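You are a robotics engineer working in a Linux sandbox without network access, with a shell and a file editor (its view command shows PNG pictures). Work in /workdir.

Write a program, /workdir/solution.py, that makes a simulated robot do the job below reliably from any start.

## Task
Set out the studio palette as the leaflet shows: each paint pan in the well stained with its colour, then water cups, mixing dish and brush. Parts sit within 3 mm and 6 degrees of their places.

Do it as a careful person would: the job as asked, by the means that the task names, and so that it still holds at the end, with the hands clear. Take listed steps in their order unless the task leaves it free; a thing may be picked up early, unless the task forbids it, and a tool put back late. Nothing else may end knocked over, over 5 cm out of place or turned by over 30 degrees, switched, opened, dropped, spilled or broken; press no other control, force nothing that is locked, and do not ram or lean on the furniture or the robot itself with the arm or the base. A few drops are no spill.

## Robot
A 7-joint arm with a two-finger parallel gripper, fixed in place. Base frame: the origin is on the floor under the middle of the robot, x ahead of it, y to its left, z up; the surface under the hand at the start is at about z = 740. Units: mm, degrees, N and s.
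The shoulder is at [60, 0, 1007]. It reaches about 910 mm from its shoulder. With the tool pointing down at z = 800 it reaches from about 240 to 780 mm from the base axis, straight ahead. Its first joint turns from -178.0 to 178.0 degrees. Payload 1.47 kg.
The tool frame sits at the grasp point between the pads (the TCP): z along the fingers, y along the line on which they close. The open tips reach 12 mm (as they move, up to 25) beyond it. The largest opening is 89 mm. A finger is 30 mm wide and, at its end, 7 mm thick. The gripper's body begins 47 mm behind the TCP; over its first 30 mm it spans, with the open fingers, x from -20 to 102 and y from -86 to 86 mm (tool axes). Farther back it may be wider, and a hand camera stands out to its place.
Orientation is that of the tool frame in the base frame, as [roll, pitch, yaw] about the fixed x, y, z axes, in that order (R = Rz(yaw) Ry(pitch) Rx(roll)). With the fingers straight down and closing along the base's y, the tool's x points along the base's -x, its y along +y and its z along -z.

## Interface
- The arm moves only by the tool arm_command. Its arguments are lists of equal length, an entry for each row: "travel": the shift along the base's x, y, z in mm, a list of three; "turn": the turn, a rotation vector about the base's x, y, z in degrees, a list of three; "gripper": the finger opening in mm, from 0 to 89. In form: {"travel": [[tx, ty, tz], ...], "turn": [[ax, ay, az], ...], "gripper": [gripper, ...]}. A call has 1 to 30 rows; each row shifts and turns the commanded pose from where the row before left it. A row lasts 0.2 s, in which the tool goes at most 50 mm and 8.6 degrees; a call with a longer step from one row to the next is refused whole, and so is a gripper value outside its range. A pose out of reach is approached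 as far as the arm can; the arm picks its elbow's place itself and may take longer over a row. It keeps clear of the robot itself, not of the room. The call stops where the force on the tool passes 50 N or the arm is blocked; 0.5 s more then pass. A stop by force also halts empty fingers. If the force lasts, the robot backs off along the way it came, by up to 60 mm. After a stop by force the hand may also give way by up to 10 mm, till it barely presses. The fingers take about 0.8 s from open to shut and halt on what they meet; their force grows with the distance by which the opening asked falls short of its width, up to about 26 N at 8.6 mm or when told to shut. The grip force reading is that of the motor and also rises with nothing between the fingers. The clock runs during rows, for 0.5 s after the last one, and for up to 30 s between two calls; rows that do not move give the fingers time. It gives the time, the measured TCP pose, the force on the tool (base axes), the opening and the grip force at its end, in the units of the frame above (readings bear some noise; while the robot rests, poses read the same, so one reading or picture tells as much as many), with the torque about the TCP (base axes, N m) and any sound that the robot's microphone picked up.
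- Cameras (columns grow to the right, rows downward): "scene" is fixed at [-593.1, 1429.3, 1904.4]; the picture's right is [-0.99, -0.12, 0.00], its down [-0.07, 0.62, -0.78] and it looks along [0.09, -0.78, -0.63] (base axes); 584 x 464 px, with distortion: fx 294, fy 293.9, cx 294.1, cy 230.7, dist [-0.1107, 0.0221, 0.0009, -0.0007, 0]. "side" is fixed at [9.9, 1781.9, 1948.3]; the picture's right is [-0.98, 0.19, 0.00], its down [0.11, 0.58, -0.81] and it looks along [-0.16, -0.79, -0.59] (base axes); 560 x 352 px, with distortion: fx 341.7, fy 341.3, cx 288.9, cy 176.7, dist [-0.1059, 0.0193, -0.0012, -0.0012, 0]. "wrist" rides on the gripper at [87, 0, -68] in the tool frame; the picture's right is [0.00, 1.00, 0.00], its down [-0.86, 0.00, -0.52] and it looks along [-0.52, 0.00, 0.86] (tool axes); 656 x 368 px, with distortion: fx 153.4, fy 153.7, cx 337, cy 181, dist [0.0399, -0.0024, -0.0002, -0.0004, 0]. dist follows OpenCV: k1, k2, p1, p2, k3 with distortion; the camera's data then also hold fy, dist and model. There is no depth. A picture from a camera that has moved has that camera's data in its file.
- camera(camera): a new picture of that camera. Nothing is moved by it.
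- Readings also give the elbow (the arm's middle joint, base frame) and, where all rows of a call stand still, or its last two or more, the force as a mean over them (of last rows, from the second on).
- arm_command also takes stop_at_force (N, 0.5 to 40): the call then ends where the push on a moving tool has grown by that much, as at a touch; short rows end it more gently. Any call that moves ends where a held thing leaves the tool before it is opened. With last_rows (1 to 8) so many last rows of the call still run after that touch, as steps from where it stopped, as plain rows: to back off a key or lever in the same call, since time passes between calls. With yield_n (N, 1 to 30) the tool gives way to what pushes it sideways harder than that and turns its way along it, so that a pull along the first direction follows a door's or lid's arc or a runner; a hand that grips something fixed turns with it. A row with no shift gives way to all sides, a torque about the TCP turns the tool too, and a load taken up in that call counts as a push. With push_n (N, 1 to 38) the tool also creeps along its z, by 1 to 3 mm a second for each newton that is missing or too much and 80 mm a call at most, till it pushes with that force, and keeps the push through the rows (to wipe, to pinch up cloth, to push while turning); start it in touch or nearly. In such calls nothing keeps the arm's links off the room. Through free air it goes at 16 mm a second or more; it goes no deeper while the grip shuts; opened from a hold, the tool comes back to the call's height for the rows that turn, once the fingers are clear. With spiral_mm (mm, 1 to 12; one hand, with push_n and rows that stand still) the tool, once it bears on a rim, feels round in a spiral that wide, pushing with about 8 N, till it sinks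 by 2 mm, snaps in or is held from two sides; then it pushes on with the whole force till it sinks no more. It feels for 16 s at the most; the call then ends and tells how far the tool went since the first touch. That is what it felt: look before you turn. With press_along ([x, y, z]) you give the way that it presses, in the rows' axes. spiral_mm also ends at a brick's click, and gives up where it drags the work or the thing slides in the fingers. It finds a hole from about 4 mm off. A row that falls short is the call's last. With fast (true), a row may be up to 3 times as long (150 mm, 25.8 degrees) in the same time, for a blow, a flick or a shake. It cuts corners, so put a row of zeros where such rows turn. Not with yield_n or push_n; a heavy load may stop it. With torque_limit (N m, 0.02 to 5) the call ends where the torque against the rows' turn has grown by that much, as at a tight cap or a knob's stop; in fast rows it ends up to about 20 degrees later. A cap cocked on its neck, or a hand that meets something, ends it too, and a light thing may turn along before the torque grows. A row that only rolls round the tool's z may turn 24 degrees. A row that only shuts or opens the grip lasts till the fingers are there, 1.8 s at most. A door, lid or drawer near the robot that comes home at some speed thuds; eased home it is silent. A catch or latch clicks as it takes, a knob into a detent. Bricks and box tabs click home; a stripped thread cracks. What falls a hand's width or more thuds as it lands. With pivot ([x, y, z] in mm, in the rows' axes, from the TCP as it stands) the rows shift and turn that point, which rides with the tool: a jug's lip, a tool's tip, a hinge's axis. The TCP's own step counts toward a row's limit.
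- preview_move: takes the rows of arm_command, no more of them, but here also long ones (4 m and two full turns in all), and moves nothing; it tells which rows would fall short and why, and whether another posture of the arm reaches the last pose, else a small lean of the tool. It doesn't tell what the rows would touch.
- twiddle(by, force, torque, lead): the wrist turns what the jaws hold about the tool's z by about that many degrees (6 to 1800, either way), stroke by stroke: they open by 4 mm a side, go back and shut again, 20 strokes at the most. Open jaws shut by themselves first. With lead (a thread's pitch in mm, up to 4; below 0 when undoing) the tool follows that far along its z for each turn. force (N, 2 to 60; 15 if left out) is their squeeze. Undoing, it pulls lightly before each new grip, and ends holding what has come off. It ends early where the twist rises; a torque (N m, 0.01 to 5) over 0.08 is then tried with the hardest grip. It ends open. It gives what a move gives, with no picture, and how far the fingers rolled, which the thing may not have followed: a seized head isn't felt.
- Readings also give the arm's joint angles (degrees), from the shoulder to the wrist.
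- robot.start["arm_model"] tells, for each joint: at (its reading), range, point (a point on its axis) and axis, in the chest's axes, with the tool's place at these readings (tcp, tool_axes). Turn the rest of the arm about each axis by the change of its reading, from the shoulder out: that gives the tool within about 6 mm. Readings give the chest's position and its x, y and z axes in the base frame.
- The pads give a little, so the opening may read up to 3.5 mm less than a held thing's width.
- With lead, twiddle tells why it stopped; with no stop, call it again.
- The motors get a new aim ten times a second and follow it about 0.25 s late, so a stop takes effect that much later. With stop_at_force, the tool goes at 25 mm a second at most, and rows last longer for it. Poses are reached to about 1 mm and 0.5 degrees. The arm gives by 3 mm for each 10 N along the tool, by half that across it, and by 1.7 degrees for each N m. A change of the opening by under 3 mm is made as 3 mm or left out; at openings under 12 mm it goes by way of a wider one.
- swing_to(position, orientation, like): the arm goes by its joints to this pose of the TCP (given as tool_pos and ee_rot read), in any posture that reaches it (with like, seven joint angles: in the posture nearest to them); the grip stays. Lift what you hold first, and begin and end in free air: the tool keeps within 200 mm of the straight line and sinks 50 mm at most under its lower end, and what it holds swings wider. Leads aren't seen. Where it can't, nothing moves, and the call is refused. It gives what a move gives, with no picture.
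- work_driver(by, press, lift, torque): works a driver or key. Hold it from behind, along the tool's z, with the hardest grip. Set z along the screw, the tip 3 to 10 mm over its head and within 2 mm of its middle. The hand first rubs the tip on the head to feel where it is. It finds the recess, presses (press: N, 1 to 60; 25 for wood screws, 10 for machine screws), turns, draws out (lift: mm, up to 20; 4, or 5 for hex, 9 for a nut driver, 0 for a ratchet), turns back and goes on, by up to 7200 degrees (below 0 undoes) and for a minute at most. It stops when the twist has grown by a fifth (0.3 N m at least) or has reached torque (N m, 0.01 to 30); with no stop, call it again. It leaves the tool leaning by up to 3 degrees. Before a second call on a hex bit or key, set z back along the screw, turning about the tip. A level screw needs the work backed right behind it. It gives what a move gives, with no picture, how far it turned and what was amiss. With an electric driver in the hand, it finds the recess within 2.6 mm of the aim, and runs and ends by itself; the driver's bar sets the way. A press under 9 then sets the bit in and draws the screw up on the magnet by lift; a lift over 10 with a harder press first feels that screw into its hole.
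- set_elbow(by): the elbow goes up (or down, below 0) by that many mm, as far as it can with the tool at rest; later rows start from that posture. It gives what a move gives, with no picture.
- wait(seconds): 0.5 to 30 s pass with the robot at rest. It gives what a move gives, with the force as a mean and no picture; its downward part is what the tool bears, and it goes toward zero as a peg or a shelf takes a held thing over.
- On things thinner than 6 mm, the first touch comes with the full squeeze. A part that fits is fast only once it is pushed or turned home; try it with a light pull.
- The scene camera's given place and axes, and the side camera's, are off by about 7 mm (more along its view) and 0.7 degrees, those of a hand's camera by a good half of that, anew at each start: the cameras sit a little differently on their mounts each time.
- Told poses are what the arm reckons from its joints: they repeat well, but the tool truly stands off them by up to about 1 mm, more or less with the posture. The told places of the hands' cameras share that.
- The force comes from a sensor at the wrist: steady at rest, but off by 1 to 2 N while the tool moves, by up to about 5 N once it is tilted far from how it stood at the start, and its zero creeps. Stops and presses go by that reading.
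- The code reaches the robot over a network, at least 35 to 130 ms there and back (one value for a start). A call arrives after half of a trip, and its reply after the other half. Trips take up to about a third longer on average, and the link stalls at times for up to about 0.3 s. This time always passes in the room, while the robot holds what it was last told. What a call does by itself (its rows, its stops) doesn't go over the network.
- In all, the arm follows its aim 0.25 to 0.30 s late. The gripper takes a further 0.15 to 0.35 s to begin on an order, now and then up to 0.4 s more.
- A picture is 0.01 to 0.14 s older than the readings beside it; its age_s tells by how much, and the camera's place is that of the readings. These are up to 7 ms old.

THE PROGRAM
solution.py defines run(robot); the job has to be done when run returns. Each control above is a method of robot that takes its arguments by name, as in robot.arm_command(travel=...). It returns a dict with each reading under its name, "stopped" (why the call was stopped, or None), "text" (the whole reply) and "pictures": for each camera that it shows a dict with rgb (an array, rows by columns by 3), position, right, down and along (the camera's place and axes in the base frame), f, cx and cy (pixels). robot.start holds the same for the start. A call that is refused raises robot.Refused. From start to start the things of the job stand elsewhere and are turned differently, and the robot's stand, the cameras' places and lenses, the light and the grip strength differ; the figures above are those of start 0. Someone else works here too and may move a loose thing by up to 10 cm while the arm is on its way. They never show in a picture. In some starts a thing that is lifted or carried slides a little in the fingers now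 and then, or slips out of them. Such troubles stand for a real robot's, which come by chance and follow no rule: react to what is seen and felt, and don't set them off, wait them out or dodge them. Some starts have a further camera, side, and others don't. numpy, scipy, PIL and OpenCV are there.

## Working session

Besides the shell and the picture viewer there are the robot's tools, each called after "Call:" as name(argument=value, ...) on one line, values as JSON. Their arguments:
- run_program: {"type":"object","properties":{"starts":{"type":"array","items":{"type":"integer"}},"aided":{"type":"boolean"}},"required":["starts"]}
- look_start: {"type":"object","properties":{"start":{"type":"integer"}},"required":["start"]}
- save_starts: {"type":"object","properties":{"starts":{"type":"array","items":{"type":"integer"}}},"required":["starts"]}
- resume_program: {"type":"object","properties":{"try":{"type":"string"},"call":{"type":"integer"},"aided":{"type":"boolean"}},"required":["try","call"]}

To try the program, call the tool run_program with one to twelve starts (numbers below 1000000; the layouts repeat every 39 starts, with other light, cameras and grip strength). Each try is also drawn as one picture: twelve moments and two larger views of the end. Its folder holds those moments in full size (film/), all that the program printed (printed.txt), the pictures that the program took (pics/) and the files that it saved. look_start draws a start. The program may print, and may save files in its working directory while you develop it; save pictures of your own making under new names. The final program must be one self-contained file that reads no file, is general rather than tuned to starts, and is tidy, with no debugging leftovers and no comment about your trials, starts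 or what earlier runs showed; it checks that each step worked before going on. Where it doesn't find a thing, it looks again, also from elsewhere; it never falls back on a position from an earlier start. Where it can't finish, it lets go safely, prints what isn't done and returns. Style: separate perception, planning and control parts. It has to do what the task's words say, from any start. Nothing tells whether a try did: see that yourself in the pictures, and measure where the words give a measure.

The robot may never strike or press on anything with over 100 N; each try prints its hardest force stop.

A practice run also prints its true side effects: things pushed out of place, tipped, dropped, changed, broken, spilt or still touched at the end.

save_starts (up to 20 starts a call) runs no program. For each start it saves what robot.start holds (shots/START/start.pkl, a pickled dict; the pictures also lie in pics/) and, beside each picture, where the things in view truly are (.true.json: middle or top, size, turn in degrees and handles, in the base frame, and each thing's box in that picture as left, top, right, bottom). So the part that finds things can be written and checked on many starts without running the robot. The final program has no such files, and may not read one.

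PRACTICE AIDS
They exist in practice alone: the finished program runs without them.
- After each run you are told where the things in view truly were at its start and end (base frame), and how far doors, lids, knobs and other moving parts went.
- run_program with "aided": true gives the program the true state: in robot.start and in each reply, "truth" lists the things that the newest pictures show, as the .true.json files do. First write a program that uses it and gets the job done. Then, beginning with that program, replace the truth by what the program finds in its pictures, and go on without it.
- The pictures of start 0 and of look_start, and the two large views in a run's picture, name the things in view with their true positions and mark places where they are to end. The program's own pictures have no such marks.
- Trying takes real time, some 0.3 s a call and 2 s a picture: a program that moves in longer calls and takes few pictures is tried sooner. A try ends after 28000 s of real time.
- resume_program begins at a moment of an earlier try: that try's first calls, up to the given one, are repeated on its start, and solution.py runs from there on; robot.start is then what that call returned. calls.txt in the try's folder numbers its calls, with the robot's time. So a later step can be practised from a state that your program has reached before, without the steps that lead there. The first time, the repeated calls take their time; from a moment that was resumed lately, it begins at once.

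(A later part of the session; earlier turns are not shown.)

```bash
cd /workdir && cat src/30_parts.py
```

```text
# =============================================================================
# Perception: the parts
# =============================================================================

TURNED_OVER = pose(rotation=turn(Y * 180))
BUSY = 0.045
WALL_SHADE = 0.43
SURE = {PAINTED_PAN: 0.35, PALE_PAN: 0.24, WHITE_PAN: 0.3, CUP: 0.3, DISH: 0.33, BRUSH: 0.4}
FAINT = np.array([0.06, 0.14, 0.14])


class Part:
    """A part as it was last seen."""

    def __init__(self, shape, where, score=0.0):
        self.shape, self.pose, self.score = shape, where, score

    @property
    def centre(self):
        return self.pose[:3, 3]

    @property
    def tilt(self):
        return angle_between(self.pose[:3, 2], Z)

    def pieces(self):
        """Points on each of the part's convex pieces."""
        return [carry(self.pose, piece) for piece in self.shape.pieces]

    def overlaps(self, other):
        """Whether the two reach well into each other."""
        if np.linalg.norm(self.centre - other.centre) > self.shape.radius + other.shape.radius:
            return False
        for a, b in ((self, other), (other, self)):
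            inside = carry(inverse(a.pose) @ b.pose, np.vstack([b.shape.skin, 0.5 * b.shape.skin]))
            if (np.abs(inside) < a.shape.half * 0.75).all(1).mean() > 0.02:
                return True
        return False


def at_home(name, palette):
    return Part(SHAPES[name], palette @ HOMES[name])


def line_responses(before, middle, after, far_before, far_after):
    """How much tones sampled across a line look like a ridge, a step and an edge."""
    pale, left, right = middle[..., 3], far_before[..., 3], far_after[..., 3]
    ridge = np.minimum(pale - (left + right) / 2, 3 * (pale - np.maximum(left, right)))
    change = after - before
    return ridge, change[..., 3], np.sqrt((change[..., 0] ** 2 + change[..., 1] ** 2 + change[..., 2] ** 2) / 3)


def saturated(response, faint):
    response = np.maximum(response - faint / 4, 0)
    return response / (response + faint)


def part_marks(view, shape, where, reach):
    """Where a picture shows a part's lines: points, pixels, directions, weights, strengths."""
    weights = shape.weights_from(carry(inverse(where), view.eye), where[2, :3])
    index = np.nonzero(weights)[0]
    if not len(index):
        return None
    points, axes = carry(where, shape.points[index]), where[:3, :3].T
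    pixels, across = crossings(view, points, shape.along[index] @ axes, shape.toward[index] @ axes)
    good = view.shows(pixels + 2 * across) & view.shows(pixels - 2 * across)
    index, pixels, across = index[good], pixels[good], across[good]
    if not len(index):
        return None
    offsets = np.arange(-reach - 2.5, reach + 2.6, 0.5)
    tones = sample(view.tone, pixels[:, None] + across[:, None] * offsets[:, None])
    responses = line_responses(tones[:, 2:-6], tones[:, 4:-4], tones[:, 6:-2], tones[:, :-8], tones[:, 8:])
    looks, offsets = shape.looks[index], offsets[4:-4]
    nearness = 1 - 0.4 * (offsets / (reach + 0.5)) ** 2
    offset, height = best_peaks(np.choose(looks[:, None], responses) * nearness, offsets)
    return (shape.points[index], pixels + across * offset[:, None], across, weights[index],
            saturated(height, FAINT[looks]))


LOOSE, LEVEL = (8, 8, 8, 20, 20, 20), (8, 8, 0, 0, 0, 20)


def fit_part(shape, where, views, spread=LOOSE, reaches=(4, 3, 2, 1.5), frame=None):
    """Fits a part's pose to pictures; it may shift and turn by spread along a frame's axes."""
    hub = pose(where[:3, 3], None if frame is None else frame[:3, :3])
    local, values = inverse(hub) @ where, np.zeros(6)
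    score = 0.0
    for reach in reaches:
        marks = [(v, part_marks(v, shape, where, reach)) for v in views]
        marks = [(v, *m) for v, m in marks if m is not None]
        if not marks:
            break
        weights, strengths = (np.concatenate([m[k] for m in marks]) for k in (4, 5))

        def residuals(trial):
            moved = nudged(hub, trial) @ local
            return np.concatenate([((v.project(carry(moved, points)) - seen) * across).sum(1)
                                   for v, points, seen, across, _, _ in marks])

        values, misfit = solve(residuals, values, spread, 0.4 + reach / 4,
                               weights * strengths / (4 * shape.grain))
        where = nudged(hub, values) @ local
        met = weights * strengths / (1 + (misfit / 0.9) ** 4)
        score = float(met.sum() / (weights.sum() + 30))
    return Part(shape, where, score)


def best_views(views, point, count, slanting=False):
    """The nearest views that show the surroundings of a point, from above or from aslant."""
    around = point + ring(25, 0, 8)[0]
    merits = []
    for view in views:
        steep = max(unit(view.eye - point)[2], 0)
        angle = steep * (1.08 - steep ** 2) if slanting else steep ** 0.5
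        merits.append(view.shows(view.project(around)).mean() ** 3 * angle / np.linalg.norm(view.eye - point))
    return [views[i] for i in np.argsort(merits)[::-1][:count] if merits[i] > 0.3 * max(merits) > 0]


class Patch:
    """A piece of a picture as a camera facing it would see it, with maps of its lines."""

    WAYS = 16

    def __init__(self, view, centre, grain, half):
        sight = unit(centre - view.eye)
        right = unit(np.cross(sight, Y))
        self.axes = np.array([right, np.cross(sight, right), sight]).T
        self.eye, self.half, self.size = view.eye, half, 2 * half + 1
        self.zoom = np.linalg.norm(centre - view.eye) / grain
        fine = (np.arange(2 * self.size) - self.size + 0.5) * grain / 2
        pixels = view.project(centre + fine[None, :, None] * right + fine[:, None, None] * self.axes[:, 1])
        tone = cv2.resize(sample(view.tone, pixels), None, fx=0.5, fy=0.5, interpolation=cv2.INTER_AREA)
        self.seen = cv2.erode(view.shows(pixels[::2, ::2]).astype(np.uint8), np.ones((3, 3), np.uint8))
        maps = []
        for way in ring(1, 0, self.WAYS)[0][:self.WAYS // 2, :2]:
            before, after, far_before, far_after = (
                cv2.warpAffine(tone, np.c_[np.eye(2), -way * d], tone.shape[:2], borderMode=cv2.BORDER_REPLICATE)
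                for d in (-1, 1, -1.7, 1.7))
            maps.append(line_responses(before, tone, after, far_before, far_after))
        maps = np.array(maps).swapaxes(0, 1)
        maps = np.concatenate([maps, maps * np.float32([1, -1, 1])[:, None, None, None]], 1)
        maps -= 0.6 * np.roll(np.where([[[[0]]], [[[1]]], [[[0]]]], np.abs(maps), np.maximum(maps, 0)), self.WAYS // 4, 1)
        maps = saturated(maps, np.float32(FAINT)[:, None, None, None])
        maps = np.where(self.seen, maps * 255, 50).astype(np.uint8).reshape(-1, self.size)
        self.maps = cv2.dilate(maps, cv2.getStructuringElement(cv2.MORPH_CROSS, (3, 3))).ravel()

    def project(self, points):
        local = (points - self.eye) @ self.axes
        return local[..., :2] / local[..., 2:] * self.zoom

    def _flat(self, pixels):
        pixels = np.round(pixels).astype(np.int32)
        return pixels[..., 0] + pixels[..., 1] * self.size

    def scores(self, shape, rotations, centres, count=36):
        """How well a shape shows in each rotation at each of that rotation's centres."""
        middle = centres.mean(1)
        weights = shape.weights_from(np.einsum("hi,hij->hj", self.eye - middle, rotations), rotations[:, 2])
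        rows = np.arange(len(weights))[:, None]
        shares = (weights + 1e-6).cumsum(1)
        chosen = np.searchsorted((shares / shares[:, -1:] + rows).ravel(), rows + (np.arange(count) + 0.5) / count)
        chosen %= weights.shape[1]
        points, along, toward = (v[chosen] @ rotations.transpose(0, 2, 1)
                                 for v in (shape.points, shape.along, shape.toward))
        pixels, across = crossings(self, points + middle[:, None], along, toward)
        way = np.round(np.arctan2(across[..., 1], across[..., 0]) / (2 * np.pi) * self.WAYS) % self.WAYS
        lines = ((shape.looks[chosen] * self.WAYS + way).astype(np.int32) * self.size ** 2
                 + self._flat(pixels - self.project(middle)[:, None]))
        cells = lines[..., None] + self._flat(self.project(centres) + self.half)[:, None]
        return self.maps.take(cells, mode="clip").sum(1, dtype=np.uint16) / (255 * count)


def resting_turns(shape, downhill, rests):
    """The rotations in which a part may lie, also leaning over a step."""
    step = min(10.0, 190 * shape.grain / shape.radius)
    level = [[turn(Z * angle) @ rest for angle in np.arange(0, period or 1, step)]
             for rest, period in shape.rests[:rests]]
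    rotations = sum(level, [])
    if downhill is not None and shape is BRUSH:
        rotations += [r @ turn(Y * lean) for r in level[0] for lean in (-9, 9)]
    elif downhill is not None and shape is DISH:
        rotations += [turn(axis * 10) @ r for axis in ring(1, 0, 6)[0] for r in level[0]]
    elif downhill is not None and shape is CUP:
        rotations += [turn(axis * lean) for lean in (15, 30, 45) for axis in ring(1, 0, 8 + lean // 5)[0]]
        rotations += [r @ turn(Y * lean) for r in level[1][::2] for lean in (-18, 18)]
    elif downhill is not None:
        for lean, aside in ((16, -35), (16, 35), (26, 0), (36, -25), (36, 25)):
            rotations += [turn(turn(Z * aside) @ np.cross(Z, downhill) * lean) @ r for r in level[0]]
    return np.array(rotations)


def guesses(shape, patches, spot, ground, rests):
    """The few best poses of a shape within the tile round a spot."""
    step = 1.6 * shape.grain
    spots = level_grid(pose(spot, ground.frame[:3, :3]), [-7.5 * step] * 2, [8 * step] * 2, 0, step)
    spots = spots.reshape(-1, 3)
    rotations = resting_turns(shape, ground.downhill(spot, 30 * shape.grain), rests)
    centres = np.repeat(spots[None], len(rotations), 0)
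    centres[..., 2] = ground.rest_heights(shape, rotations, spots)
    if shape is BRUSH:
        rotations, centres = np.vstack([rotations] * 2), np.vstack([centres, centres + Z * CRADLE_HEIGHT])
    scores = np.mean([patch.scores(shape, rotations, centres) for patch in patches], 0)
    found = []
    for index in np.argsort(-scores.max(1))[:25]:
        where = pose(centres[index, scores[index].argmax()], rotations[index])
        if all(angle_between(where[:3, 2], other.pose[:3, 2]) > 28
               or np.linalg.norm(where[:3, 3] - other.centre) > 15 for other in found):
            found.append(Part(shape, where, scores[index].max()))
    return [part for part in found[:3] if part.score > max(0.25, found[0].score - 0.1)]


def search(shapes, views, ground, low, high, thorough=True):
    """Parts of these shapes (of one grain) within a box of the ground's frame, the best first.

    A search that is not thorough leaves out the palette and the rarer ways of lying.
    """
    grain, radius = shapes[0].grain, max(shape.radius for shape in shapes)
    tile = 16 * 1.6 * grain
    counts = np.ceil(np.subtract(high, low) / tile - 1e-6)
    first = np.add(low, high) / 2 - (counts - 1) * tile / 2
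    rough = []
    for spot in level_grid(ground.frame, first, first + (counts - 0.5) * tile, 0, tile).reshape(-1, 3):
        spot[2] = ground.height(spot) + 10
        if ground.height(spot, ground.tall) > spot[2] + 40 or (not thorough and ground.is_on_palette(spot, -5)):
            continue
        near = best_views(views, spot, 3, shapes[0] is CUP)
        around = spot + level_grid(np.eye(4), (-tile / 2,) * 2, (tile / 2 + 1,) * 2, 0, tile / 4)
        if near and np.min([pick(v.busy, v.project(around)) for v in near[:2]], 0).max() > BUSY:
            patches = [Patch(v, spot, grain, int((radius + tile * 0.75) / grain) + 4) for v in near]
            rough += [part for shape in shapes for part in guesses(shape, patches, spot, ground, 5 if thorough else 3)]
    rough.sort(key=lambda part: -part.score)
    fitted = []
    for i, part in enumerate(rough):
        rivals = [other.score for other in rough[:i] if other.shape is part.shape
                  and np.linalg.norm(other.centre - part.centre) < 0.7 * radius]
        if len(rivals) < 4 and max(rivals, default=0) < part.score + 0.12:
            fitted.append(fit_part(part.shape, part.pose, best_views(views, part.centre, 4, part.shape is CUP)))
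    return sorted(fitted, key=lambda part: -part.score)


def wall_colours(pan, views, heights, least=0.0):
    """For each wall of a pan that shows so many pixels high: the view, the wall's normal, its colours at heights."""
    along = np.linspace(-0.3, 0.3, 5)[None, :, None]
    for view in best_views(views, pan.centre, 5):
        for out, run in ((X, Y), (-X, Y), (Y, X), (-Y, X)):
            points = carry(pan.pose, (out / 2 + along * run) * PAN_SIZE + Z * np.reshape(heights, (-1, 1, 1)))
            colours, seen = view.flattened(points)
            normal, sight = pan.pose[:3, :3] @ out, view.eye - points[0, 2]
            facing = normal @ unit(sight)
            pixels = facing * PAN_SIZE[2] * view.focal[0] / np.linalg.norm(sight)
            if facing > 0.25 and seen.mean() > 0.7 and pixels > least:
                yield view, normal, np.median(colours, 1)


def lit_colour(pan, views, ground):
    """The colour of a pan's paint where it is well lit but neither burnt out nor in glare, or None."""
    samples = [(view, np.median(rows, 0)) for view, normal, rows in wall_colours(pan, views, (1.7, 2.7, 3.7))
               if normal[2] > 0.6]
    top = level_grid(pan.pose, (-6.5, -11), (7, 12), PAN_SIZE[2] / 2, 5.5)
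    for view in best_views(views, pan.centre, 5):
        colour, seen = view.flattened(top)
        if pan.tilt < 53 and pan.pose[:3, 2] @ unit(view.eye - pan.centre) > 0.35 and seen.mean() > 0.7:
            samples.append((view, np.median(colour[seen], 0)))
    samples = [(view, colour) for view, colour in samples if colour.max() < 251] or samples
    colours = sorted((colour / ground.light(view) for view, colour in samples), key=lambda c: -abs(tint(c)))
    return np.median(colours[:(len(colours) + 1) // 2], 0) if colours else None


def tint(colours):
    """Hue and saturation as the angle and the size of a complex number."""
    return colours @ np.exp(2j * np.pi * np.arange(3) / 3) / (np.max(colours, -1) + 1e-6)


def colour_misfits(colour, scatter=1.0):
    """How far a colour is from each paint, in units of the usual scatter; hue is steadier than the rest."""
    paints = np.array([well[3] for well in PAN_WELLS.values()], float)
    depth, noise = np.abs(tint(paints)), 2.2 / (colour.max() + 1)
    off = (tint(colour) / tint(paints) - 1) * depth
    misfits = [off.imag / np.hypot(0.016 + 0.025 * depth, noise), off.real / np.hypot(0.018 + 0.08 * depth, noise),
               np.log((colour.max() + 20) / (paints.max(1) + 20)) / 0.17]
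    return dict(zip(PAN_WELLS, np.linalg.norm(misfits, axis=0) / scatter))


def paint_misfits(pan, views, ground):
    """How far a pan's paint is from each named one, or None; face down it shows only its shaded band."""
    if pan.tilt < 135:
        colour = lit_colour(pan, views, ground)
        return None if colour is None else colour_misfits(colour)
    colours = [row / ground.light(view) for view, _, rows in wall_colours(pan, views, (1.5, 3.5), 5.5) for row in rows]
    return colour_misfits(np.mean(sorted(colours, key=min)[:2], 0) / WALL_SHADE, 1.8) if colours else None


def looks_white(misfits):
    return misfits["white"] < min(misfits.values()) + 1


def naming_cost(misfits, name):
    """How much speaks against a name: its paint's misfit, and more where another suits better."""
    return 0.6 * misfits[name] + 1.5 * (misfits[name] - min(misfits.values()))


def distinct(parts, others=()):
    """Those of the parts, the best first, that reach into no better one and none of the others."""
    kept = []
    for part in parts:
        if not any(part.overlaps(other) for other in [*kept, *others]):
            kept.append(part)
    return kept


def mouth_shade(cup, views, ground):
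    """How bright a cup's open end looks, or None if no picture shows it."""
    disc = carry(cup.pose, ring(10, CUP_HEIGHT / 2, 12)[0])[None]
    shades = []
    for view in views:
        colours, seen = view.flattened(disc)
        if unit(view.eye - disc[0, 0]) @ cup.pose[:3, 2] > 0.3 and seen.all():
            shades.append(np.median(colours[0] / ground.light(view)))
    return np.mean(shades) if shades else None


def steeliness(cup, views, ground):
    """From 0.3 to 1: how much the wall of a cup on the palette looks like steel, not like paint or palette."""
    if not ground.is_on_palette(cup.centre, 10):
        return 1.0
    wall = np.vstack([ring(CUP_RADIUS, z, 24)[0] for z in (-11, -4, 4, 11)])
    points, out = carry(cup.pose, wall), unit(wall * (1, 1, 0)) @ cup.pose[:3, :3].T
    around = level_grid(pose(cup.centre * (1, 1, 0)), (-70, -70), (71, 71), ground.palette[2, 3], 7)
    steel = []
    for view in best_views(views, cup.centre, 4, True):
        colours, seen = view.flattened(around)
        white = colours[seen & ground.is_on_palette(around, -3)].mean(-1)
        white = np.percentile(white, 65) if len(white) > 30 else np.inf
        colours, seen = view.flattened(points[None])
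        colours = colours[seen & ((unit(view.eye - points) * out).sum(1) > 0.25)] / ground.cast
        steel += list((colours.mean(1) < 0.8 * white) & (np.ptp(colours, axis=1) < 12 + 0.25 * colours.max(1)))
    return float(np.interp(np.mean(steel), (0.4, 0.7), (0.3, 1.0))) if len(steel) > 10 else 0.7


def laid_down(shape, where, ground):
    """A pose moved up or down till the part meets the floor, if that is but a little way."""
    gap = ground.rest_heights(shape, where[None, :3, :3], where[None, :3, 3])[0, 0] - where[2, 3]
    return shifted(where, Z * gap) if abs(gap) < 6 else where


def settled(part, views, ground):
    """The part laid exactly on a face, if it seems to rest on one on level ground."""
    for rest, _ in part.shape.rests:
        ups = [rest[2], rest[2] * (-1, -1, 1)]
        if part.shape.is_round:
            ups = [unit(part.pose[2, :3] * (1, 1, 0)) * np.hypot(*rest[2, :2]) + Z * rest[2, 2]]
        for up in ups:
            up = part.pose[:3, :3] @ up
            if angle_between(up, Z) < 7:
                rotation = Rotation.align_vectors([Z], [up])[0].as_matrix() @ part.pose[:3, :3]
                height = ground.rest_heights(part.shape, rotation[None], part.centre[None])[0, 0]
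                level = fit_part(part.shape, pose((*part.centre[:2], height), rotation), views, LEVEL)
                share = 0.9 if part.shape.radius > 40 else 0.8 if ground.is_on_palette(part.centre) else 0.6
                if abs(height - part.centre[2]) < 4.5 and level.score > share * part.score:
                    return level
    return part


def merit(part, views, ground):
    """A fit's score, weighed by how the part lies and what its faces look like."""
    floor = ground.rest_heights(part.shape, part.pose[None, :3, :3], part.centre + ring(3, 0, 6)[0]).min()
    score = part.score * np.interp(floor - part.centre[2], (1.5, 3.5), (1.0, 0.6))
    if part.shape is CUP:
        score *= steeliness(part, views, ground)
        shade = mouth_shade(part, views, ground) if abs(part.tilt - 90) < 25 else None
        if shade is not None:
            return score * np.interp(shade, (35, 65), (1.25, 0.6))
    if part.shape in (PAINTED_PAN, PALE_PAN) and part.tilt > 135:
        foot = paint_misfits(Part(part.shape, part.pose @ TURNED_OVER), views, ground)
        return score * (1.0 if foot is None else 1.3 if looks_white(foot) else 0.3)
    return score * np.interp(part.tilt, (100, 112, 160, 170), (1.0, 0.7, 0.7, 0.9))


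def best_reading(shape, fits, views, ground):
    """The pose that suits a shape best, starting from rival fits of one part, also turned over."""
    views = best_views(views, fits[0].centre, 4, shape is CUP)
    starts = [fit.pose for fit in fits[:4]]
    if shape is not DISH:
        starts += [laid_down(shape, start @ TURNED_OVER, ground) for start in starts[:2]]
    readings = [settled(fit_part(shape, start, views), views, ground) for start in starts]
    return max(readings, key=lambda reading: merit(reading, views, ground))


def pan_costs(pan, views, ground):
    """How much speaks against each name for a pan. One that looks white may be another lying face down."""
    upright = Part(pan.shape, pan.pose @ TURNED_OVER) if pan.tilt > 135 else pan
    misfits = paint_misfits(upright, views, ground)
    costs = {name: naming_cost(misfits, name) if misfits else 4.0 for name in PAN_WELLS}
    if misfits and upright.tilt < 45 and looks_white(misfits):
        turned = fit_part(PAINTED_PAN, laid_down(pan.shape, upright.pose @ TURNED_OVER, ground), views)
        band = paint_misfits(turned, views, ground)
        for name in PAN_WELLS if turned.score > 0.35 else ():
            cost = naming_cost(band, name) if band else 3.0
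            costs[name] = costs[name] + np.clip(cost - 3, 0, 6) if name == "white" else min(costs[name], 1 + cost / 2)
    return costs


def name_pans(fits, names, views, ground, others):
    """Tells by their paint which of the fitted pans are the named ones."""
    pans = distinct([fit for fit in fits if fit.score > 0.3], others)
    cost = np.full((len(names), len(pans) + len(names)), 6.0)
    for j, pan in enumerate(pans):
        costs = pan_costs(pan, best_views(views, pan.centre, 5), ground)
        cost[:, j] = [min(costs[name] + 14 * max(0.0, 0.55 - pan.score), 7) for name in names]
    named = {}
    for i, j in zip(*linear_sum_assignment(cost)):
        if j < len(pans) and cost[i, j] < 6:
            rivals = [fit for fit in fits if np.linalg.norm(fit.centre - pans[j].centre) < 12]
            named[names[i]] = best_reading(SHAPES[names[i]], rivals, views, ground)
    return named


def candidates(name, views, ground, low, high, others, count=1, thorough=True):
    """What may be the named part within a box of the ground's frame, the likeliest first."""
    shape = SHAPES[name]
    if shape.kind == "pan":
        fits = search([PAINTED_PAN, WHITE_PAN], views, ground, low, high, thorough)
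        return list(name_pans(fits, [name], views, ground, others).values())
    fits = [fit for fit in search([shape], views, ground, low, high, thorough) if fit.score > 0.6 * SURE[shape]]
    fits.sort(key=lambda fit: -merit(fit, views, ground))
    return [best_reading(shape, [fit for fit in fits if np.linalg.norm(fit.centre - best.centre) < 12], views, ground)
            for best in distinct(fits, others)[:count]]


def confirmed(name, part, views, ground):
    """The part fitted anew if the pictures still show it about where it was, or None.

    A pan that lies face down shows weakly.  So may the rim of a standing cup, but little else looks like it.
    """
    found, sure = best_reading(part.shape, [part], views, ground), SURE[part.shape]
    if name in PAN_WELLS and pan_costs(found, views, ground)[name] > 8:
        return None
    if name in CUPS:
        sure *= 0.63 if found.tilt < (50 if ground.is_on_palette(found.centre) else 10) else 1.0
        sure /= max(steeliness(found, views, ground), 0.8)
    elif found.tilt > 135:
        sure *= 0.7
    shift = np.linalg.norm(found.centre - part.centre)
    seen_twice = part.score > sure and shift < 2.5 and angle_between(found.pose[:3, 2], part.pose[:3, 2]) < 8
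    return found if shift < 8 and found.score > max(0.22, sure + (-0.05 if seen_twice else 0.05)) else None


def off_home(name, part, palette):
    """How far a part is from its place: level distance, height and angle; the forks centre the brush."""
    home = palette @ HOMES[name]
    shift = (part.centre - home[:3, 3]) @ palette[:3, :3] * (1, 0.5 if part.shape is BRUSH else 1, 1)
    angle = angle_between(part.pose[:3, 2], home[:3, 2])
    if not part.shape.is_round:
        angle = np.hypot(angle, wrap(bearing(part.pose[:3, 0]) - bearing(home[:3, 0]), 180))
    return np.array([np.linalg.norm(shift[:2]), abs(shift[2]), angle])
```

```bash
cd /workdir && cat src/15_solids.py src/25_ground.py && cat dev/log.py dev/trace.py dev/drop.py
```

```text
RIDGE, STEP, EDGE = range(3)
ANY_WAY = (0.0, 0.0, 0.0, -1.0)


def box_ring(width, length, z):
    return np.array([(x * width / 2, y * length / 2, z)
                     for x, y in ((1, -1), (1, 1), (-1, 1), (-1, -1))])


def round_rings(profile, count):
    return [ring(radius, z, count)[0] for radius, z in profile]


class Shape:
    """A kind of part: a solid of level rings (top first) and the lines that pictures show of it.

    A line is a bright RIDGE, a STEP toward a paler side, or just an EDGE.  It
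    shows when the camera is on the side of both its gates and when the first
    three numbers of "lit", a direction, point upward by more than the fourth.
    The rests are the ways in which the part may lie, each with its period of turn.
    """

    def __init__(self, kind, rings, rests, grain):
        self.kind, self.rests, self.grain = kind, rests, grain
        self.rings = np.array(rings, float)
        self.is_round = self.rings.shape[1] > 4
        self.radius = float(np.linalg.norm(self.rings, axis=2).max())
        self.ahead = np.roll(self.rings, -1, 1)
        walls = unit(np.cross(self.rings[1:] - self.rings[:-1], (self.ahead - self.rings)[:-1]))
        cap = np.broadcast_to(Z, walls[:1].shape)
        self.faces = np.concatenate([cap, walls, -cap])
        self.skin = self._skin()
        self.pieces = [self.skin]
        self.half = np.abs(self.skin).max(0)
        self._lines = []

    def _skin(self):
        """Points all over the solid's wall."""
        points = []
        for upper, lower in zip(self.rings, self.rings[1:]):
            for share in np.linspace(0, 1, int(abs(upper[0, 2] - lower[0, 2]) / 7) + 2):
                level = upper + (lower - upper) * share
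                for a, b in zip(level, np.roll(level, -1, 0)):
                    points += list(np.linspace(a, b, int(np.linalg.norm(b - a) / 7) + 1, endpoint=False))
        return np.unique(np.round(points, 2), axis=0)

    def ring_edges(self, level):
        """The edges of a ring: both ends, the face above and the face below."""
        return zip(self.rings[level], self.ahead[level], self.faces[level], self.faces[level + 1])

    def wall_edges(self, level):
        """The edges that run down from a ring: both ends and both faces."""
        faces = self.faces[level + 1]
        return zip(self.rings[level], self.rings[level + 1], np.roll(faces, 1, 0), faces)

    def line(self, a, b, look, toward, gates, weight, lit=ANY_WAY):
        length = np.linalg.norm(b - a)
        count = max(1, round(length / (4 * self.grain)))
        for share in (np.arange(count) + 0.5) / count:
            self._lines.append((a + (b - a) * share, unit(b - a), toward, gates, look,
                                weight * length / count, lit))

    def outline(self, edges, look, weight, inward=False, lit=None):
        """Lines where edges bound the part's picture; lit is the least rise of the face seen."""
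        for a, b, one, other in edges:
            for seen, unseen in ((one, other), (other, one)):
                self.line(a, b, look, (one + other) * (-1 if inward else 1), (seen, -unseen), weight,
                          ANY_WAY if lit is None else (*seen, lit))

    def creases(self, edges, weight):
        """Lines between two faces in sight, of which the upper one is paler."""
        for a, b, one, other in edges:
            for upper, lower in ((one, other), (other, one)):
                self.line(a, b, STEP, upper - lower, (upper, lower), weight, (*unit(upper - lower), 0.2))

    def rim(self, inward, downward, weight, lit=ANY_WAY):
        """A bright line round the top, which reaches so far onto the top and down the wall."""
        for a, b, _, out in self.ring_edges(0):
            for top, wall in ((1, 1), (1, -1), (-1, 1))[:3 if downward else 2]:
                middle = -(out * inward * (top > 0) + Z * downward * (wall > 0)) / 2
                self.line(a + middle, b + middle, RIDGE, out + Z, (top * Z, wall * out), weight, lit)

    def band(self, level, z, paler, weight, lit=None):
        """A step round the wall below a ring, paler upward (1) or downward (-1)."""
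        upper, lower = self.rings[level], self.rings[level + 1]
        points = upper + (lower - upper) * (z - upper[0, 2]) / (lower[0, 2] - upper[0, 2])
        for a, b, out in zip(points, np.roll(points, -1, 0), self.faces[level + 1]):
            self.line(a, b, STEP, paler * Z, (out, out), weight, ANY_WAY if lit is None else (*out, lit))

    def finished(self):
        (self.points, self.along, self.toward, self.gates, self.looks, self.weights,
         self.lit) = (np.array(column) for column in zip(*self._lines))
        return self

    def weights_from(self, eyes, ups):
        """How much each line counts from eyes, with ups pointing up; both in the shape's frame."""
        shown = ups @ self.lit[:, :3].T > self.lit[:, 3]
        for gate in (self.gates[:, 0], self.gates[:, 1]):
            shown &= eyes @ gate.T > (gate * self.points).sum(1)
        return self.weights * shown * np.sqrt(np.abs(1 - (unit(eyes) @ self.along.T) ** 2))


def pan_solid():
    width, length, height = PAN_SIZE
    rings = [box_ring(width, length, height / 2), box_ring(width, length, 3 - height / 2),
             box_ring(width - 3.6, length - 3.6, -height / 2)]
    rests = [(np.eye(3), 180), (turn(Y * 90), 360), (turn(Y * 59), 360),
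             (turn(X * 90), 360), (turn(Y * 180), 180)]
    return Shape("pan", rings, rests, 1.25)


def pan_shape(paint):
    """Deep paint sets off a pan's white rim; any paint but white shows as a band on its walls."""
    shape = pan_solid()
    upper = [*shape.ring_edges(0), *shape.wall_edges(0)]
    lower = [*shape.wall_edges(1), *shape.ring_edges(1), *shape.ring_edges(2)]
    if paint == "white":
        shape.outline(upper, STEP, 1.0, True, 0.35)
        shape.outline(upper, EDGE, 0.15)
    else:
        shape.band(0, -1.5, -1, 0.8)
        shape.outline(shape.wall_edges(0), EDGE, 0.5)
        for a, b, _, out in shape.ring_edges(0):
            shape.line(a - Z, b - Z, STEP, Z, (out, out), 0.8, (*-Z, 0.7))
    if paint == "deep":
        shape.rim(1.5, 1.2, 1.0, (*Z, -0.7))
    else:
        shape.creases(upper, 1.0)
    if paint == "pale":
        shape.outline(shape.ring_edges(0), EDGE, 1.0)
    shape.outline(lower, STEP, 0.8, True, 0.35)
    shape.creases([*shape.wall_edges(1), *shape.ring_edges(2)], 0.6)
    shape.outline(lower, EDGE, 0.15)
    return shape.finished()


def pan_rim():
    shape = pan_solid()
    shape.rim(1.5, 1.2, 1.0)
    return shape.finished()


def cup_shape():
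    """Polished steel: a standing cup shows only its rim, a lying one its ends and dark mouth."""
    top = CUP_HEIGHT / 2
    rings = round_rings([(CUP_RADIUS, top), (CUP_RADIUS, 3 - top), (CUP_RADIUS - 1.8, -top)], 24)
    shape = Shape("cup", rings, [(np.eye(3), 0), (turn(Y * 90), 360)], 1.25)
    shape.rim(1.2, 0.0, 1.0, (*Z, 0.5))
    for a, b, _, out in shape.ring_edges(0):
        shape.line(a, b, STEP, -Z, (-Z, out), 1.0, (*unit(out - Z * 0.5), 0.5))
        shape.line(a - 1.2 * out, b - 1.2 * out, STEP, out, (Z, Z), 0.8)
    for a, b, bevel, _ in shape.ring_edges(2):
        out = unit(bevel * (1, 1, 0))
        shape.line(a, b, STEP, Z, (bevel, bevel), 1.0, (*unit(out - Z * 0.3), 0.5))
    for a, b, one, other in shape.wall_edges(0):
        for gates in ((one, -other), (-one, other)):
            shape.line(a, b, EDGE, one, gates, 0.25, (*-Z, -0.5))
    return shape.finished()


def dish_shape():
    length, width, height = DISH_SIZE
    rings = [box_ring(length, width, height / 2 - TAB_SIZE[2]), box_ring(length, width, -height / 2)]
    shape = Shape("dish", rings, [(np.eye(3), 180)], 2.2)
    shape.rim(2.5, 0.0, 1.0)
    tab = box_ring(*TAB_SIZE[:2], height / 2)
    for a, b in zip(tab, np.roll(tab, -1, 0)):
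        shape.line(a, b, EDGE, np.cross(b - a, Z), (Z, Z), 0.6)
    shape.pieces.append(np.vstack([tab, tab - Z * TAB_SIZE[2]]))
    return shape.finished()


def brush_shape():
    """The brush lies along its z, the bristles at the lower end."""
    profile = [(2.8, 85), (BRUSH_RADIUS, 35), (BRUSH_RADIUS, -36), (4.8, -61.5), (4.8, -72), (1.0, -85)]
    shape = Shape("brush", round_rings(profile, 12), [(turn(Y * 90), 360)], 1.7)
    shape.outline([*shape.wall_edges(0), *shape.wall_edges(1)], STEP, 1.0)
    shape.outline([*shape.wall_edges(3), *shape.wall_edges(4)], STEP, 1.5)
    shape.outline(shape.ring_edges(0), STEP, 4.0)
    shape.band(1, -36, -1, 4.0, 0.3)
    shape.band(2, -61.5, 1, 4.0, 0.3)
    return shape.finished()


PAINTED_PAN, PALE_PAN, WHITE_PAN = pan_shape("deep"), pan_shape("pale"), pan_shape("white")
PAN_RIM, CUP, DISH, BRUSH = pan_rim(), cup_shape(), dish_shape(), brush_shape()
CUPS = tuple(CUP_WELLS)
SHAPES = {name: {"white": WHITE_PAN, "beige": PALE_PAN}.get(name, PAINTED_PAN) for name in PAN_WELLS}
SHAPES.update({CUPS[0]: CUP, CUPS[1]: CUP, "mixing dish": DISH, "brush": BRUSH})

# Where each part belongs, in the palette's frame and in the order of the work.
HOMES = {name: pose((x, y, PAN_SIZE[2] / 2 - WELL_DEPTH), turn(Z * angle))
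         for name, (x, y, angle, _) in PAN_WELLS.items()}
HOMES.update({name: pose((*well, CUP_HEIGHT / 2 - WELL_DEPTH)) for name, well in CUP_WELLS.items()})
HOMES["mixing dish"] = pose((*DISH_WELL, DISH_SIZE[2] / 2 - WELL_DEPTH))
HOMES["brush"] = pose((0, FORK_Y, FORK_SADDLE + BRUSH_RADIUS), turn(Y * 90))
STAGES = (tuple(PAN_WELLS), CUPS, ("mixing dish",), ("brush",))


# =============================================================================
# Perception: the ground
# =============================================================================


def mosaic(views, points):
    """The colours at a grid of points, each the median of the three best views of it."""
    colours, merits = [], []
    for view in views:
        colour, seen = view.flattened(points)
        sight = view.eye - points
        colours.append(colour)
        merits.append(seen * sight[..., 2] / (sight ** 2).sum(-1))
    best = np.argsort(-np.array(merits), 0)[:3]
    colours = np.take_along_axis(np.array(colours), best[..., None], 0)
    seen = np.take_along_axis(np.array(merits), best, 0) > 0
    return np.median(np.where(seen[..., None], colours, colours[:1]), 0), seen[0]


class Ground:
    """The heights of table, mat and palette, and of the tall things that stand behind them.

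    Its maps keep the frame that the palette had when they were made.
    """

    LOW, HIGH = np.array([-700, -400]), np.array([700, 500])

    def __init__(self, palette, views=None):
        """Without pictures, all that lies well behind the palette counts as tall."""
        self.frame = self.palette = palette
        self.bare = np.full((self.HIGH - self.LOW)[::-1], TABLE_LEVEL, np.float32)
        if views:
            self.mat_low, self.mat_high = self._mat_outline(views)
            self.tall = self._tall_things(views)
            white = np.median(mosaic(views, level_grid(palette, PALETTE_LOW, PALETTE_HIGH, 0, 5))[0], (0, 1))
            self.cast = white / white.mean()
            self.paint(self.bare, carry(palette, corners((*self.mat_low, 0), (*self.mat_high, 0))), MAT_LEVEL)
        else:
            self.tall = self.bare.copy()
            self.tall[int(PALETTE_HIGH[1] + 115 - self.LOW[1]):] = TALLEST
        self.lay_palette(palette)

    def lay_palette(self, palette, placed=()):
        """Takes the palette, which may slide on the mat, to lie at this pose with these parts in it."""
        self.palette, self.floor = palette, self.bare.copy()

        def box(middle, size, level):
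            self.paint(self.floor, carry(palette, box_ring(*size, 0) + (*middle, 0)), level)

        box((PALETTE_HIGH + PALETTE_LOW) / 2, PALETTE_HIGH - PALETTE_LOW, 0.0)
        for x in (-FORK_X, FORK_X):
            box((x, FORK_Y), (6, 24), FORK_TOP)
            box((x, FORK_Y), (8, 14), FORK_SADDLE)
        for name in (name for name in HOMES if name != "brush"):
            pieces = [carry(palette @ HOMES[name], piece) for piece in SHAPES[name].pieces]
            if name in placed:
                for piece in pieces:
                    self.paint(self.floor, piece, self.local(piece)[:, 2].max())
            else:
                middle = pieces[0].mean(0)
                self.paint(self.floor, pieces[0] + 2.5 * unit(pieces[0] - middle), -WELL_DEPTH)

    def on_the_mat(self, palette):
        """A pose of the palette, made level and brought to the known height."""
        return pose((*palette[:2, 3], self.frame[2, 3]), turn(Z * bearing(palette[:3, 0])))

    def paint(self, heights, points, level):
        """Sets a map of heights to a level within the outline of some points."""
        cells = np.round(self.local(points)[:, :2] - self.LOW).astype(np.int32)
        return cv2.fillConvexPoly(heights, cv2.convexHull(cells), float(level))

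    def _mat_outline(self, views):
        """The first long straight edge on each side of the palette."""
        step, low, high = 2.0, np.array([-520.0, -320.0]), np.array([520.0, 320.0])
        picture, seen = mosaic(views, level_grid(self.frame, low, high, MAT_LEVEL, step))
        tone = cv2.GaussianBlur(np.log(picture + 10), (0, 0), 0.8)
        hue = tone - 0.7 * tone.mean(2, keepdims=True)
        outline = np.zeros((2, 2))
        for axis in (0, 1):
            rise = np.gradient(hue, axis=1 - axis) * seen[..., None]
            across = np.arange(low[1 - axis], high[1 - axis], step)
            span = np.abs(across) < 130 if axis == 0 else np.abs(np.abs(across) - 240) < 80
            profile = np.linalg.norm(np.median(np.compress(span, rise, axis), axis), axis=1)
            places = np.arange(low[axis], high[axis], step)
            for side, (sign, start) in enumerate(((-1, PALETTE_LOW[axis]), (1, PALETTE_HIGH[axis]))):
                outward = np.nonzero(sign * (places - start) > 25)[0][::sign]
                first = np.argmax(profile[outward] > 0.3 * profile[outward].max())
                outline[side, axis] = places[outward[first + profile[outward[first:first + 3]].argmax()]]
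        return outline

    def _tall_things(self, views):
        """Heights for the leaflet and other large pale things beyond the mat, which lean back."""
        step = 5
        points = level_grid(self.frame, self.LOW, self.HIGH, TABLE_LEVEL, step)
        picture, seen = mosaic(views, points)
        hue = picture / (picture.mean(2, keepdims=True) + 1)
        tint = np.linalg.norm(hue - np.median(hue[seen & self.is_on_palette(points)], 0), axis=2)
        behind = self.local(points)[..., 1] - self.mat_high[1]
        table = np.median(tint[seen & (behind > 15) & (behind < 45)])
        pale = (behind > 15) & (~seen | (tint < 0.5 * table))
        pale = cv2.morphologyEx(pale.astype(np.uint8), cv2.MORPH_OPEN, np.ones((3, 3), np.uint8))
        count, labels, stats, _ = cv2.connectedComponentsWithStats(pale)
        large = np.isin(labels, 1 + np.nonzero(stats[1:, cv2.CC_STAT_AREA] * step ** 2 > 6000)[0])
        large = np.maximum.accumulate(large, 0).astype(np.uint8)
        depth = cv2.distanceTransform(cv2.dilate(large, np.ones((3, 3), np.uint8)), cv2.DIST_L2, 3)
        heights = np.minimum(TABLE_LEVEL + depth * step * 4, TALLEST).astype(np.float32)
        return cv2.resize(heights, self.bare.shape[::-1], interpolation=cv2.INTER_LINEAR)

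    def light(self, view):
        """How bright a picture is, by the mat, and the colour of its light, by the palette."""
        points = level_grid(self.frame, self.mat_low + 5, self.mat_high - 5, MAT_LEVEL, 10)
        colours, seen = view.flattened(points)
        seen &= ~self.is_on_palette(points, 15)
        return self.cast * (np.median(colours[seen]) / MAT_GREY if seen.sum() > 20 else 1.0)

    def surroundings(self):
        """The corners of the box in which parts may lie."""
        return self.mat_low - 46, self.mat_high + (46, 70)

    def local(self, points):
        return carry(inverse(self.frame), points)

    def height(self, points, heights=None):
        """The height of the floor (or of another map of heights) under points."""
        cells = self.local(points)[..., :2] - self.LOW
        return pick(self.floor if heights is None else heights, cells) + self.frame[2, 3]

    def downhill(self, point, radius):
        """The way in which the floor steps down round a point, or None where it is level."""
        around, out = ring(radius, 0, 24)
        slope = -self.height(point + around) @ out
        return unit(slope) if np.linalg.norm(slope) > 15 else None

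    def rest_heights(self, shape, rotations, spots):
        """For each rotation, the heights at which a part meets the floor with its middle over spots."""
        skin = shape.skin @ rotations.transpose(0, 2, 1)
        lowest = np.argsort(skin[..., 2], 1)[:, :len(shape.skin) * 2 // 3:len(shape.skin) // 60 + 1]
        skin = np.take_along_axis(skin, lowest[..., None], 1)
        stride = (1, self.floor.shape[1])
        cells = (np.round(skin @ self.frame[:3, :2]) @ stride).astype(np.int32)[..., None] \
            + (np.round(self.local(spots)[:, :2] - self.LOW) @ stride).astype(np.int32)
        return (self.floor.take(cells, mode="clip") - skin[..., 2:].astype(np.float32)).max(1) + self.frame[2, 3]

    def is_on_palette(self, point, margin=0.0):
        spot = carry(inverse(self.palette), point)[..., :2]
        return ((spot > PALETTE_LOW - margin) & (spot < PALETTE_HIGH + margin)).all(-1)




BUDGET = [1100, 3300]


class _Logged:
    def __init__(s, robot):
        import time
        s._r = robot; s.start = robot.start; s.Refused = robot.Refused; s.last = robot.start
        s.n = 0; s.shots = []; s.truth = robot.start.get('truth'); s.f = open('log.txt', 'w'); s.t0 = time.time(); s.tag = ''

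    def note(s, *a):
        print(*a, file=s.f, flush=True)

    def __getattr__(s, name):
        import time, pickle
        def call(**k):
            s.n += 1
            if s.n > BUDGET[0] or time.time() - s.t0 > BUDGET[1]: raise RuntimeError('dev budget')
            opts = {a: b for a, b in k.items() if a not in ('travel', 'turn', 'gripper', 'position', 'orientation', 'like')}
            try:
                r = getattr(s._r, name)(**k)
            except s.Refused as e:
                s.note('  #%d' % s.n, name, 'REFUSED', e); raise
            if r.get('truth'): s.truth = r['truth']
            if name == 'camera':
                d = dict(r['pictures'][k['camera']]); d.update(tool_pos=s.last['tool_pos'], ee_rot=s.last['ee_rot'], width=s.last['width'], truth=r.get('truth'), tag=s.tag, call=s.n)
                d['rgb'] = cv2.imencode('.png', d['rgb'])[1]
                with open('shots.pkl', 'ab') as f: pickle.dump(d, f)
                s.note('  #%d shot %d %s' % (s.n, len(s.shots), s.tag)); s.shots.append(1)
            elif name == 'preview_move':
                if 'short' in r['text']: s.note('  #%d' % s.n, r['text'][:200])
            else:
                s.last = r
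                extra = [l for l in r['text'].split('\n') if l.split(':')[0] not in ('time', 'tool_pos', 'ee_rot', 'contact_force', 'wrist_torque', 'width', 'gripper_force', 'joint angles', 'elbow', 'chest position', 'chest axes') and not l.startswith('joints allow')]
                s.note('  #%d %.0fs' % (s.n, time.time() - s.t0), name[:5], len(k.get('travel', [])), opts or '', r['tool_pos'], r['ee_rot'], 'F', r['contact_force'], 'w', r['width'], r['gripper_force'], 'q', [round(a) for a in r['joint angles']], ' '.join(extra)[:260])
            return r
        return call


_run = run


def _fmt(x, job):
    if isinstance(x, Part):
        G = job.ground
        return '<%s %s tilt %.0f yaw %.0f s%.2f>' % (x.shape.kind, np.round(G.local(x.centre), 1).tolist(), x.tilt, bearing(x.pose[:3, 0]) - bearing(G.palette[:3, 0]), x.score)
    if isinstance(x, Plan):
        return '<plan %.1f w%.0f+%.0f tz%s %s>' % (x.cost, x.width, x.slack, np.round(x.grip[:3, 2], 2).tolist(), 'home' if x.home is not None else 'stage lean %.0f' % angle_between(x.release[:3, 2], -Z))
    if isinstance(x, View): return 'V'
    if isinstance(x, np.ndarray): return str(np.round(x[:3, 3] if x.shape == (4, 4) else x, 1).tolist())
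    if isinstance(x, (list, tuple)): return '[' + ' '.join(_fmt(a, job) for a in x) + ']'
    if isinstance(x, float): return '%.2f' % x
    return str(x)


def run(robot):
    import time, pickle, traceback
    R = _Logged(robot); S = {}; G = globals(); depth = [0]; t0 = time.time(); events = []
    init = Job.__init__
    def __init__(s, r): init(s, r); S['job'] = s
    Job.__init__ = __init__
    def dump():
        j = S['job']
        if j.ground: pickle.dump(dict(P=j.ground.palette, err=j.arm.mount.error, place=j.arm.mount.place, frame=j.ground.frame, truth=R.truth, parts={n: p.pose for n, p in j.parts.items()}), open('cal.pkl', 'wb'))
    def wrap_(owner, name, after=None, quiet=False):
        f = getattr(owner, name) if owner else G[name]
        def g(*a, **k):
            j = S['job']; args = a[1:] if owner else a
            if not quiet: R.note('>' * (depth[0] + 1), name, _fmt(args, j), '#%d %.0fs' % (R.n, time.time() - t0)); old = R.tag; R.tag = name.replace('look_closely','seek') + ':' + (args[0] if args and isinstance(args[0], str) else old.split(':')[-1])
            depth[0] += 1
            try: r = f(*a, **k)
            except Trouble as e:
                R.note('!' * depth[0], name, 'TROUBLE', e)
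                if not getattr(e, 'told', 0): e.told = 1; events.append('%s %s #%d' % (R.tag, e, R.n))
                raise
            finally:
                depth[0] -= 1
                if not quiet: R.tag = old
            R.note('<' * (depth[0] + 1), name, _fmt(r, j), after(j, args, r) if after else '')
            return r
        setattr(owner, name, g) if owner else G.__setitem__(name, g)
    def ev(text): events.append('%s #%d' % (text, R.n)); return ''
    def stock(j, a, r):
        dump(); m = [n for n in HOMES if n not in j.parts]
        if m or S.get('surveyed'): ev('survey missing %s' % m)
        S['surveyed'] = 1
        return '\n' + '\n'.join('=   %s %s' % (n, _fmt(p, j)) for n, p in j.parts.items())
    wrap_(Job, 'find_palette', lambda j, a, r: (dump(), np.round(j.ground.palette[:3, 3], 1), np.round(j.arm.mount.error, 2)))
    wrap_(Job, 'survey', stock)
    for n in ('find_palette_again', 'seek', 'look_closely', 'pick', 'put_home', 'free_the_hand', 'set_out', 'bring_home'): wrap_(Job, n)
    wrap_(Job, 'set_down', lambda j, a, r: ev('staged ' + a[0]))
    wrap_(Job, 'clear_the_way', lambda j, a, r: ev('cleared for ' + a[0]) if r else '', True)
    wrap_(Job, 'doubtful', lambda j, a, r: (dump(), ev('doubtful %s' % r) if r else ''))
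    wrap_(Job, 'sits_right', lambda j, a, r: '%s %s %s' % (a[0], _fmt([S['prev'], S['fit']][len(a[1]) < 2:], j), off_home(a[0], S['fit'], j.ground.palette).round(1)), True)
    wrap_(Job, 'is_home', lambda j, a, r: '' if r or len(a[1]) > 1 else ev('unseated ' + a[0]), True)
    wrap_(Hand, 'take', lambda j, a, r: _fmt(j.hand.held, j))
    def dh(h): return '%s p%.1f' % ((h[:3, 3] - S['held'][:3, 3]).round(1), turn_vector(h[:3, :3] @ S['held'][:3, :3].T)[1])
    wrap_(Hand, 'look', lambda j, a, r: 'held %s | firm %.2f slid %.2f %s %s' % (dh(j.hand.held), S['prev'].score, S['fit'].score, dh(inverse(r.tool) @ S['fit'].pose), ev('slid %s %s' % (R.tag.split(':')[-1], dh(j.hand.held))) if np.abs(difference(S['held'], j.hand.held)).max() > 4 else ''), True)
    wrap_(Job, 'lay_palette', lambda j, a, r: np.round(difference(j.ground.frame, a[0]), 1), True)
    wrap_(Hand, 'lower', lambda j, a, r: ev('short %.1f %s' % (r, R.tag.split(':')[-1])) if r > 2.5 else '', True)
    wrap_(Hand, 'jiggle', lambda j, a, r: ev('jiggled %.1f' % r), True)
    wrap_(None, 'palette_nearby', lambda j, a, r: np.round(difference(a[1], r[0]), 2), True)
    wrap_(None, 'confirmed', lambda j, a, r: 'best %s' % _fmt(S.get('best'), j), True)
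    wrap_(None, 'candidates', None, True)
    fo = Arm.follow
    def follow(s, poses, **k):
        r = fo(s, poses, **k); d = difference(poses[-1], s.tool)
        if r and np.abs(d).max() > 1: R.note('    off', d.round(1))
        return r
    Arm.follow = follow
    fp, br, tk = G['fit_part'], G['best_reading'], Hand.take
    def fit(*a, **k): S['prev'] = S.get('fit'); S['fit'] = fp(*a, **k); return S['fit']
    def best(*a, **k): S['best'] = br(*a, **k); return S['best']
    def take(s, *a): tk(s, *a); S['held'] = s.held
    G['fit_part'], G['best_reading'], Hand.take = fit, best, take
    try: _run(R)
    except Exception: R.note(traceback.format_exc()); print(traceback.format_exc()[-200:])
    R.note('EVENTS', '; '.join(events))
    print('%.0fs #%d' % (time.time() - t0, R.n), '; '.join(e for e in events if not e.startswith('staged'))[:400])


def _droppy():
    import random
    rnd = random.Random(); done = set(); ct = Job.carry_to; state = {}
    def carry_to(s, name, tool, height):
        if name not in done and (name in ('mixing dish', 'brush') or rnd.random() < (0.7 if 'cup' in name else 0.25)):
            state['on'] = (s, name); done.add(name)
        try: return ct(s, name, tool, height)
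        finally: state.clear()
    Job.carry_to = carry_to
    fo = Arm.follow
    def follow(s, poses, **k):
        if state and len(poses) > 4:
            j, name = state.pop('on')
            on = [i for i, p in enumerate(poses[:-1]) if j.ground.is_on_palette(p[:3, 3], 10)] or list(range(1, len(poses) - 1))
            i = rnd.choice(on); g = s.grip
            if i > 1: fo(s, poses[:i - 1])
            s.grip = j.hand.width + 10; fo(s, poses[max(i - 1, 0):i + 2]); s.grip = g; fo(s, [s.aim])
            j.robot.note('FORCED DROP', name, np.round(j.ground.local(s.tool[:3, 3])))
            return False
        return fo(s, poses, **k)
    Arm.follow = follow


_droppy()
BUDGET[:] = [1700, 4500]
```

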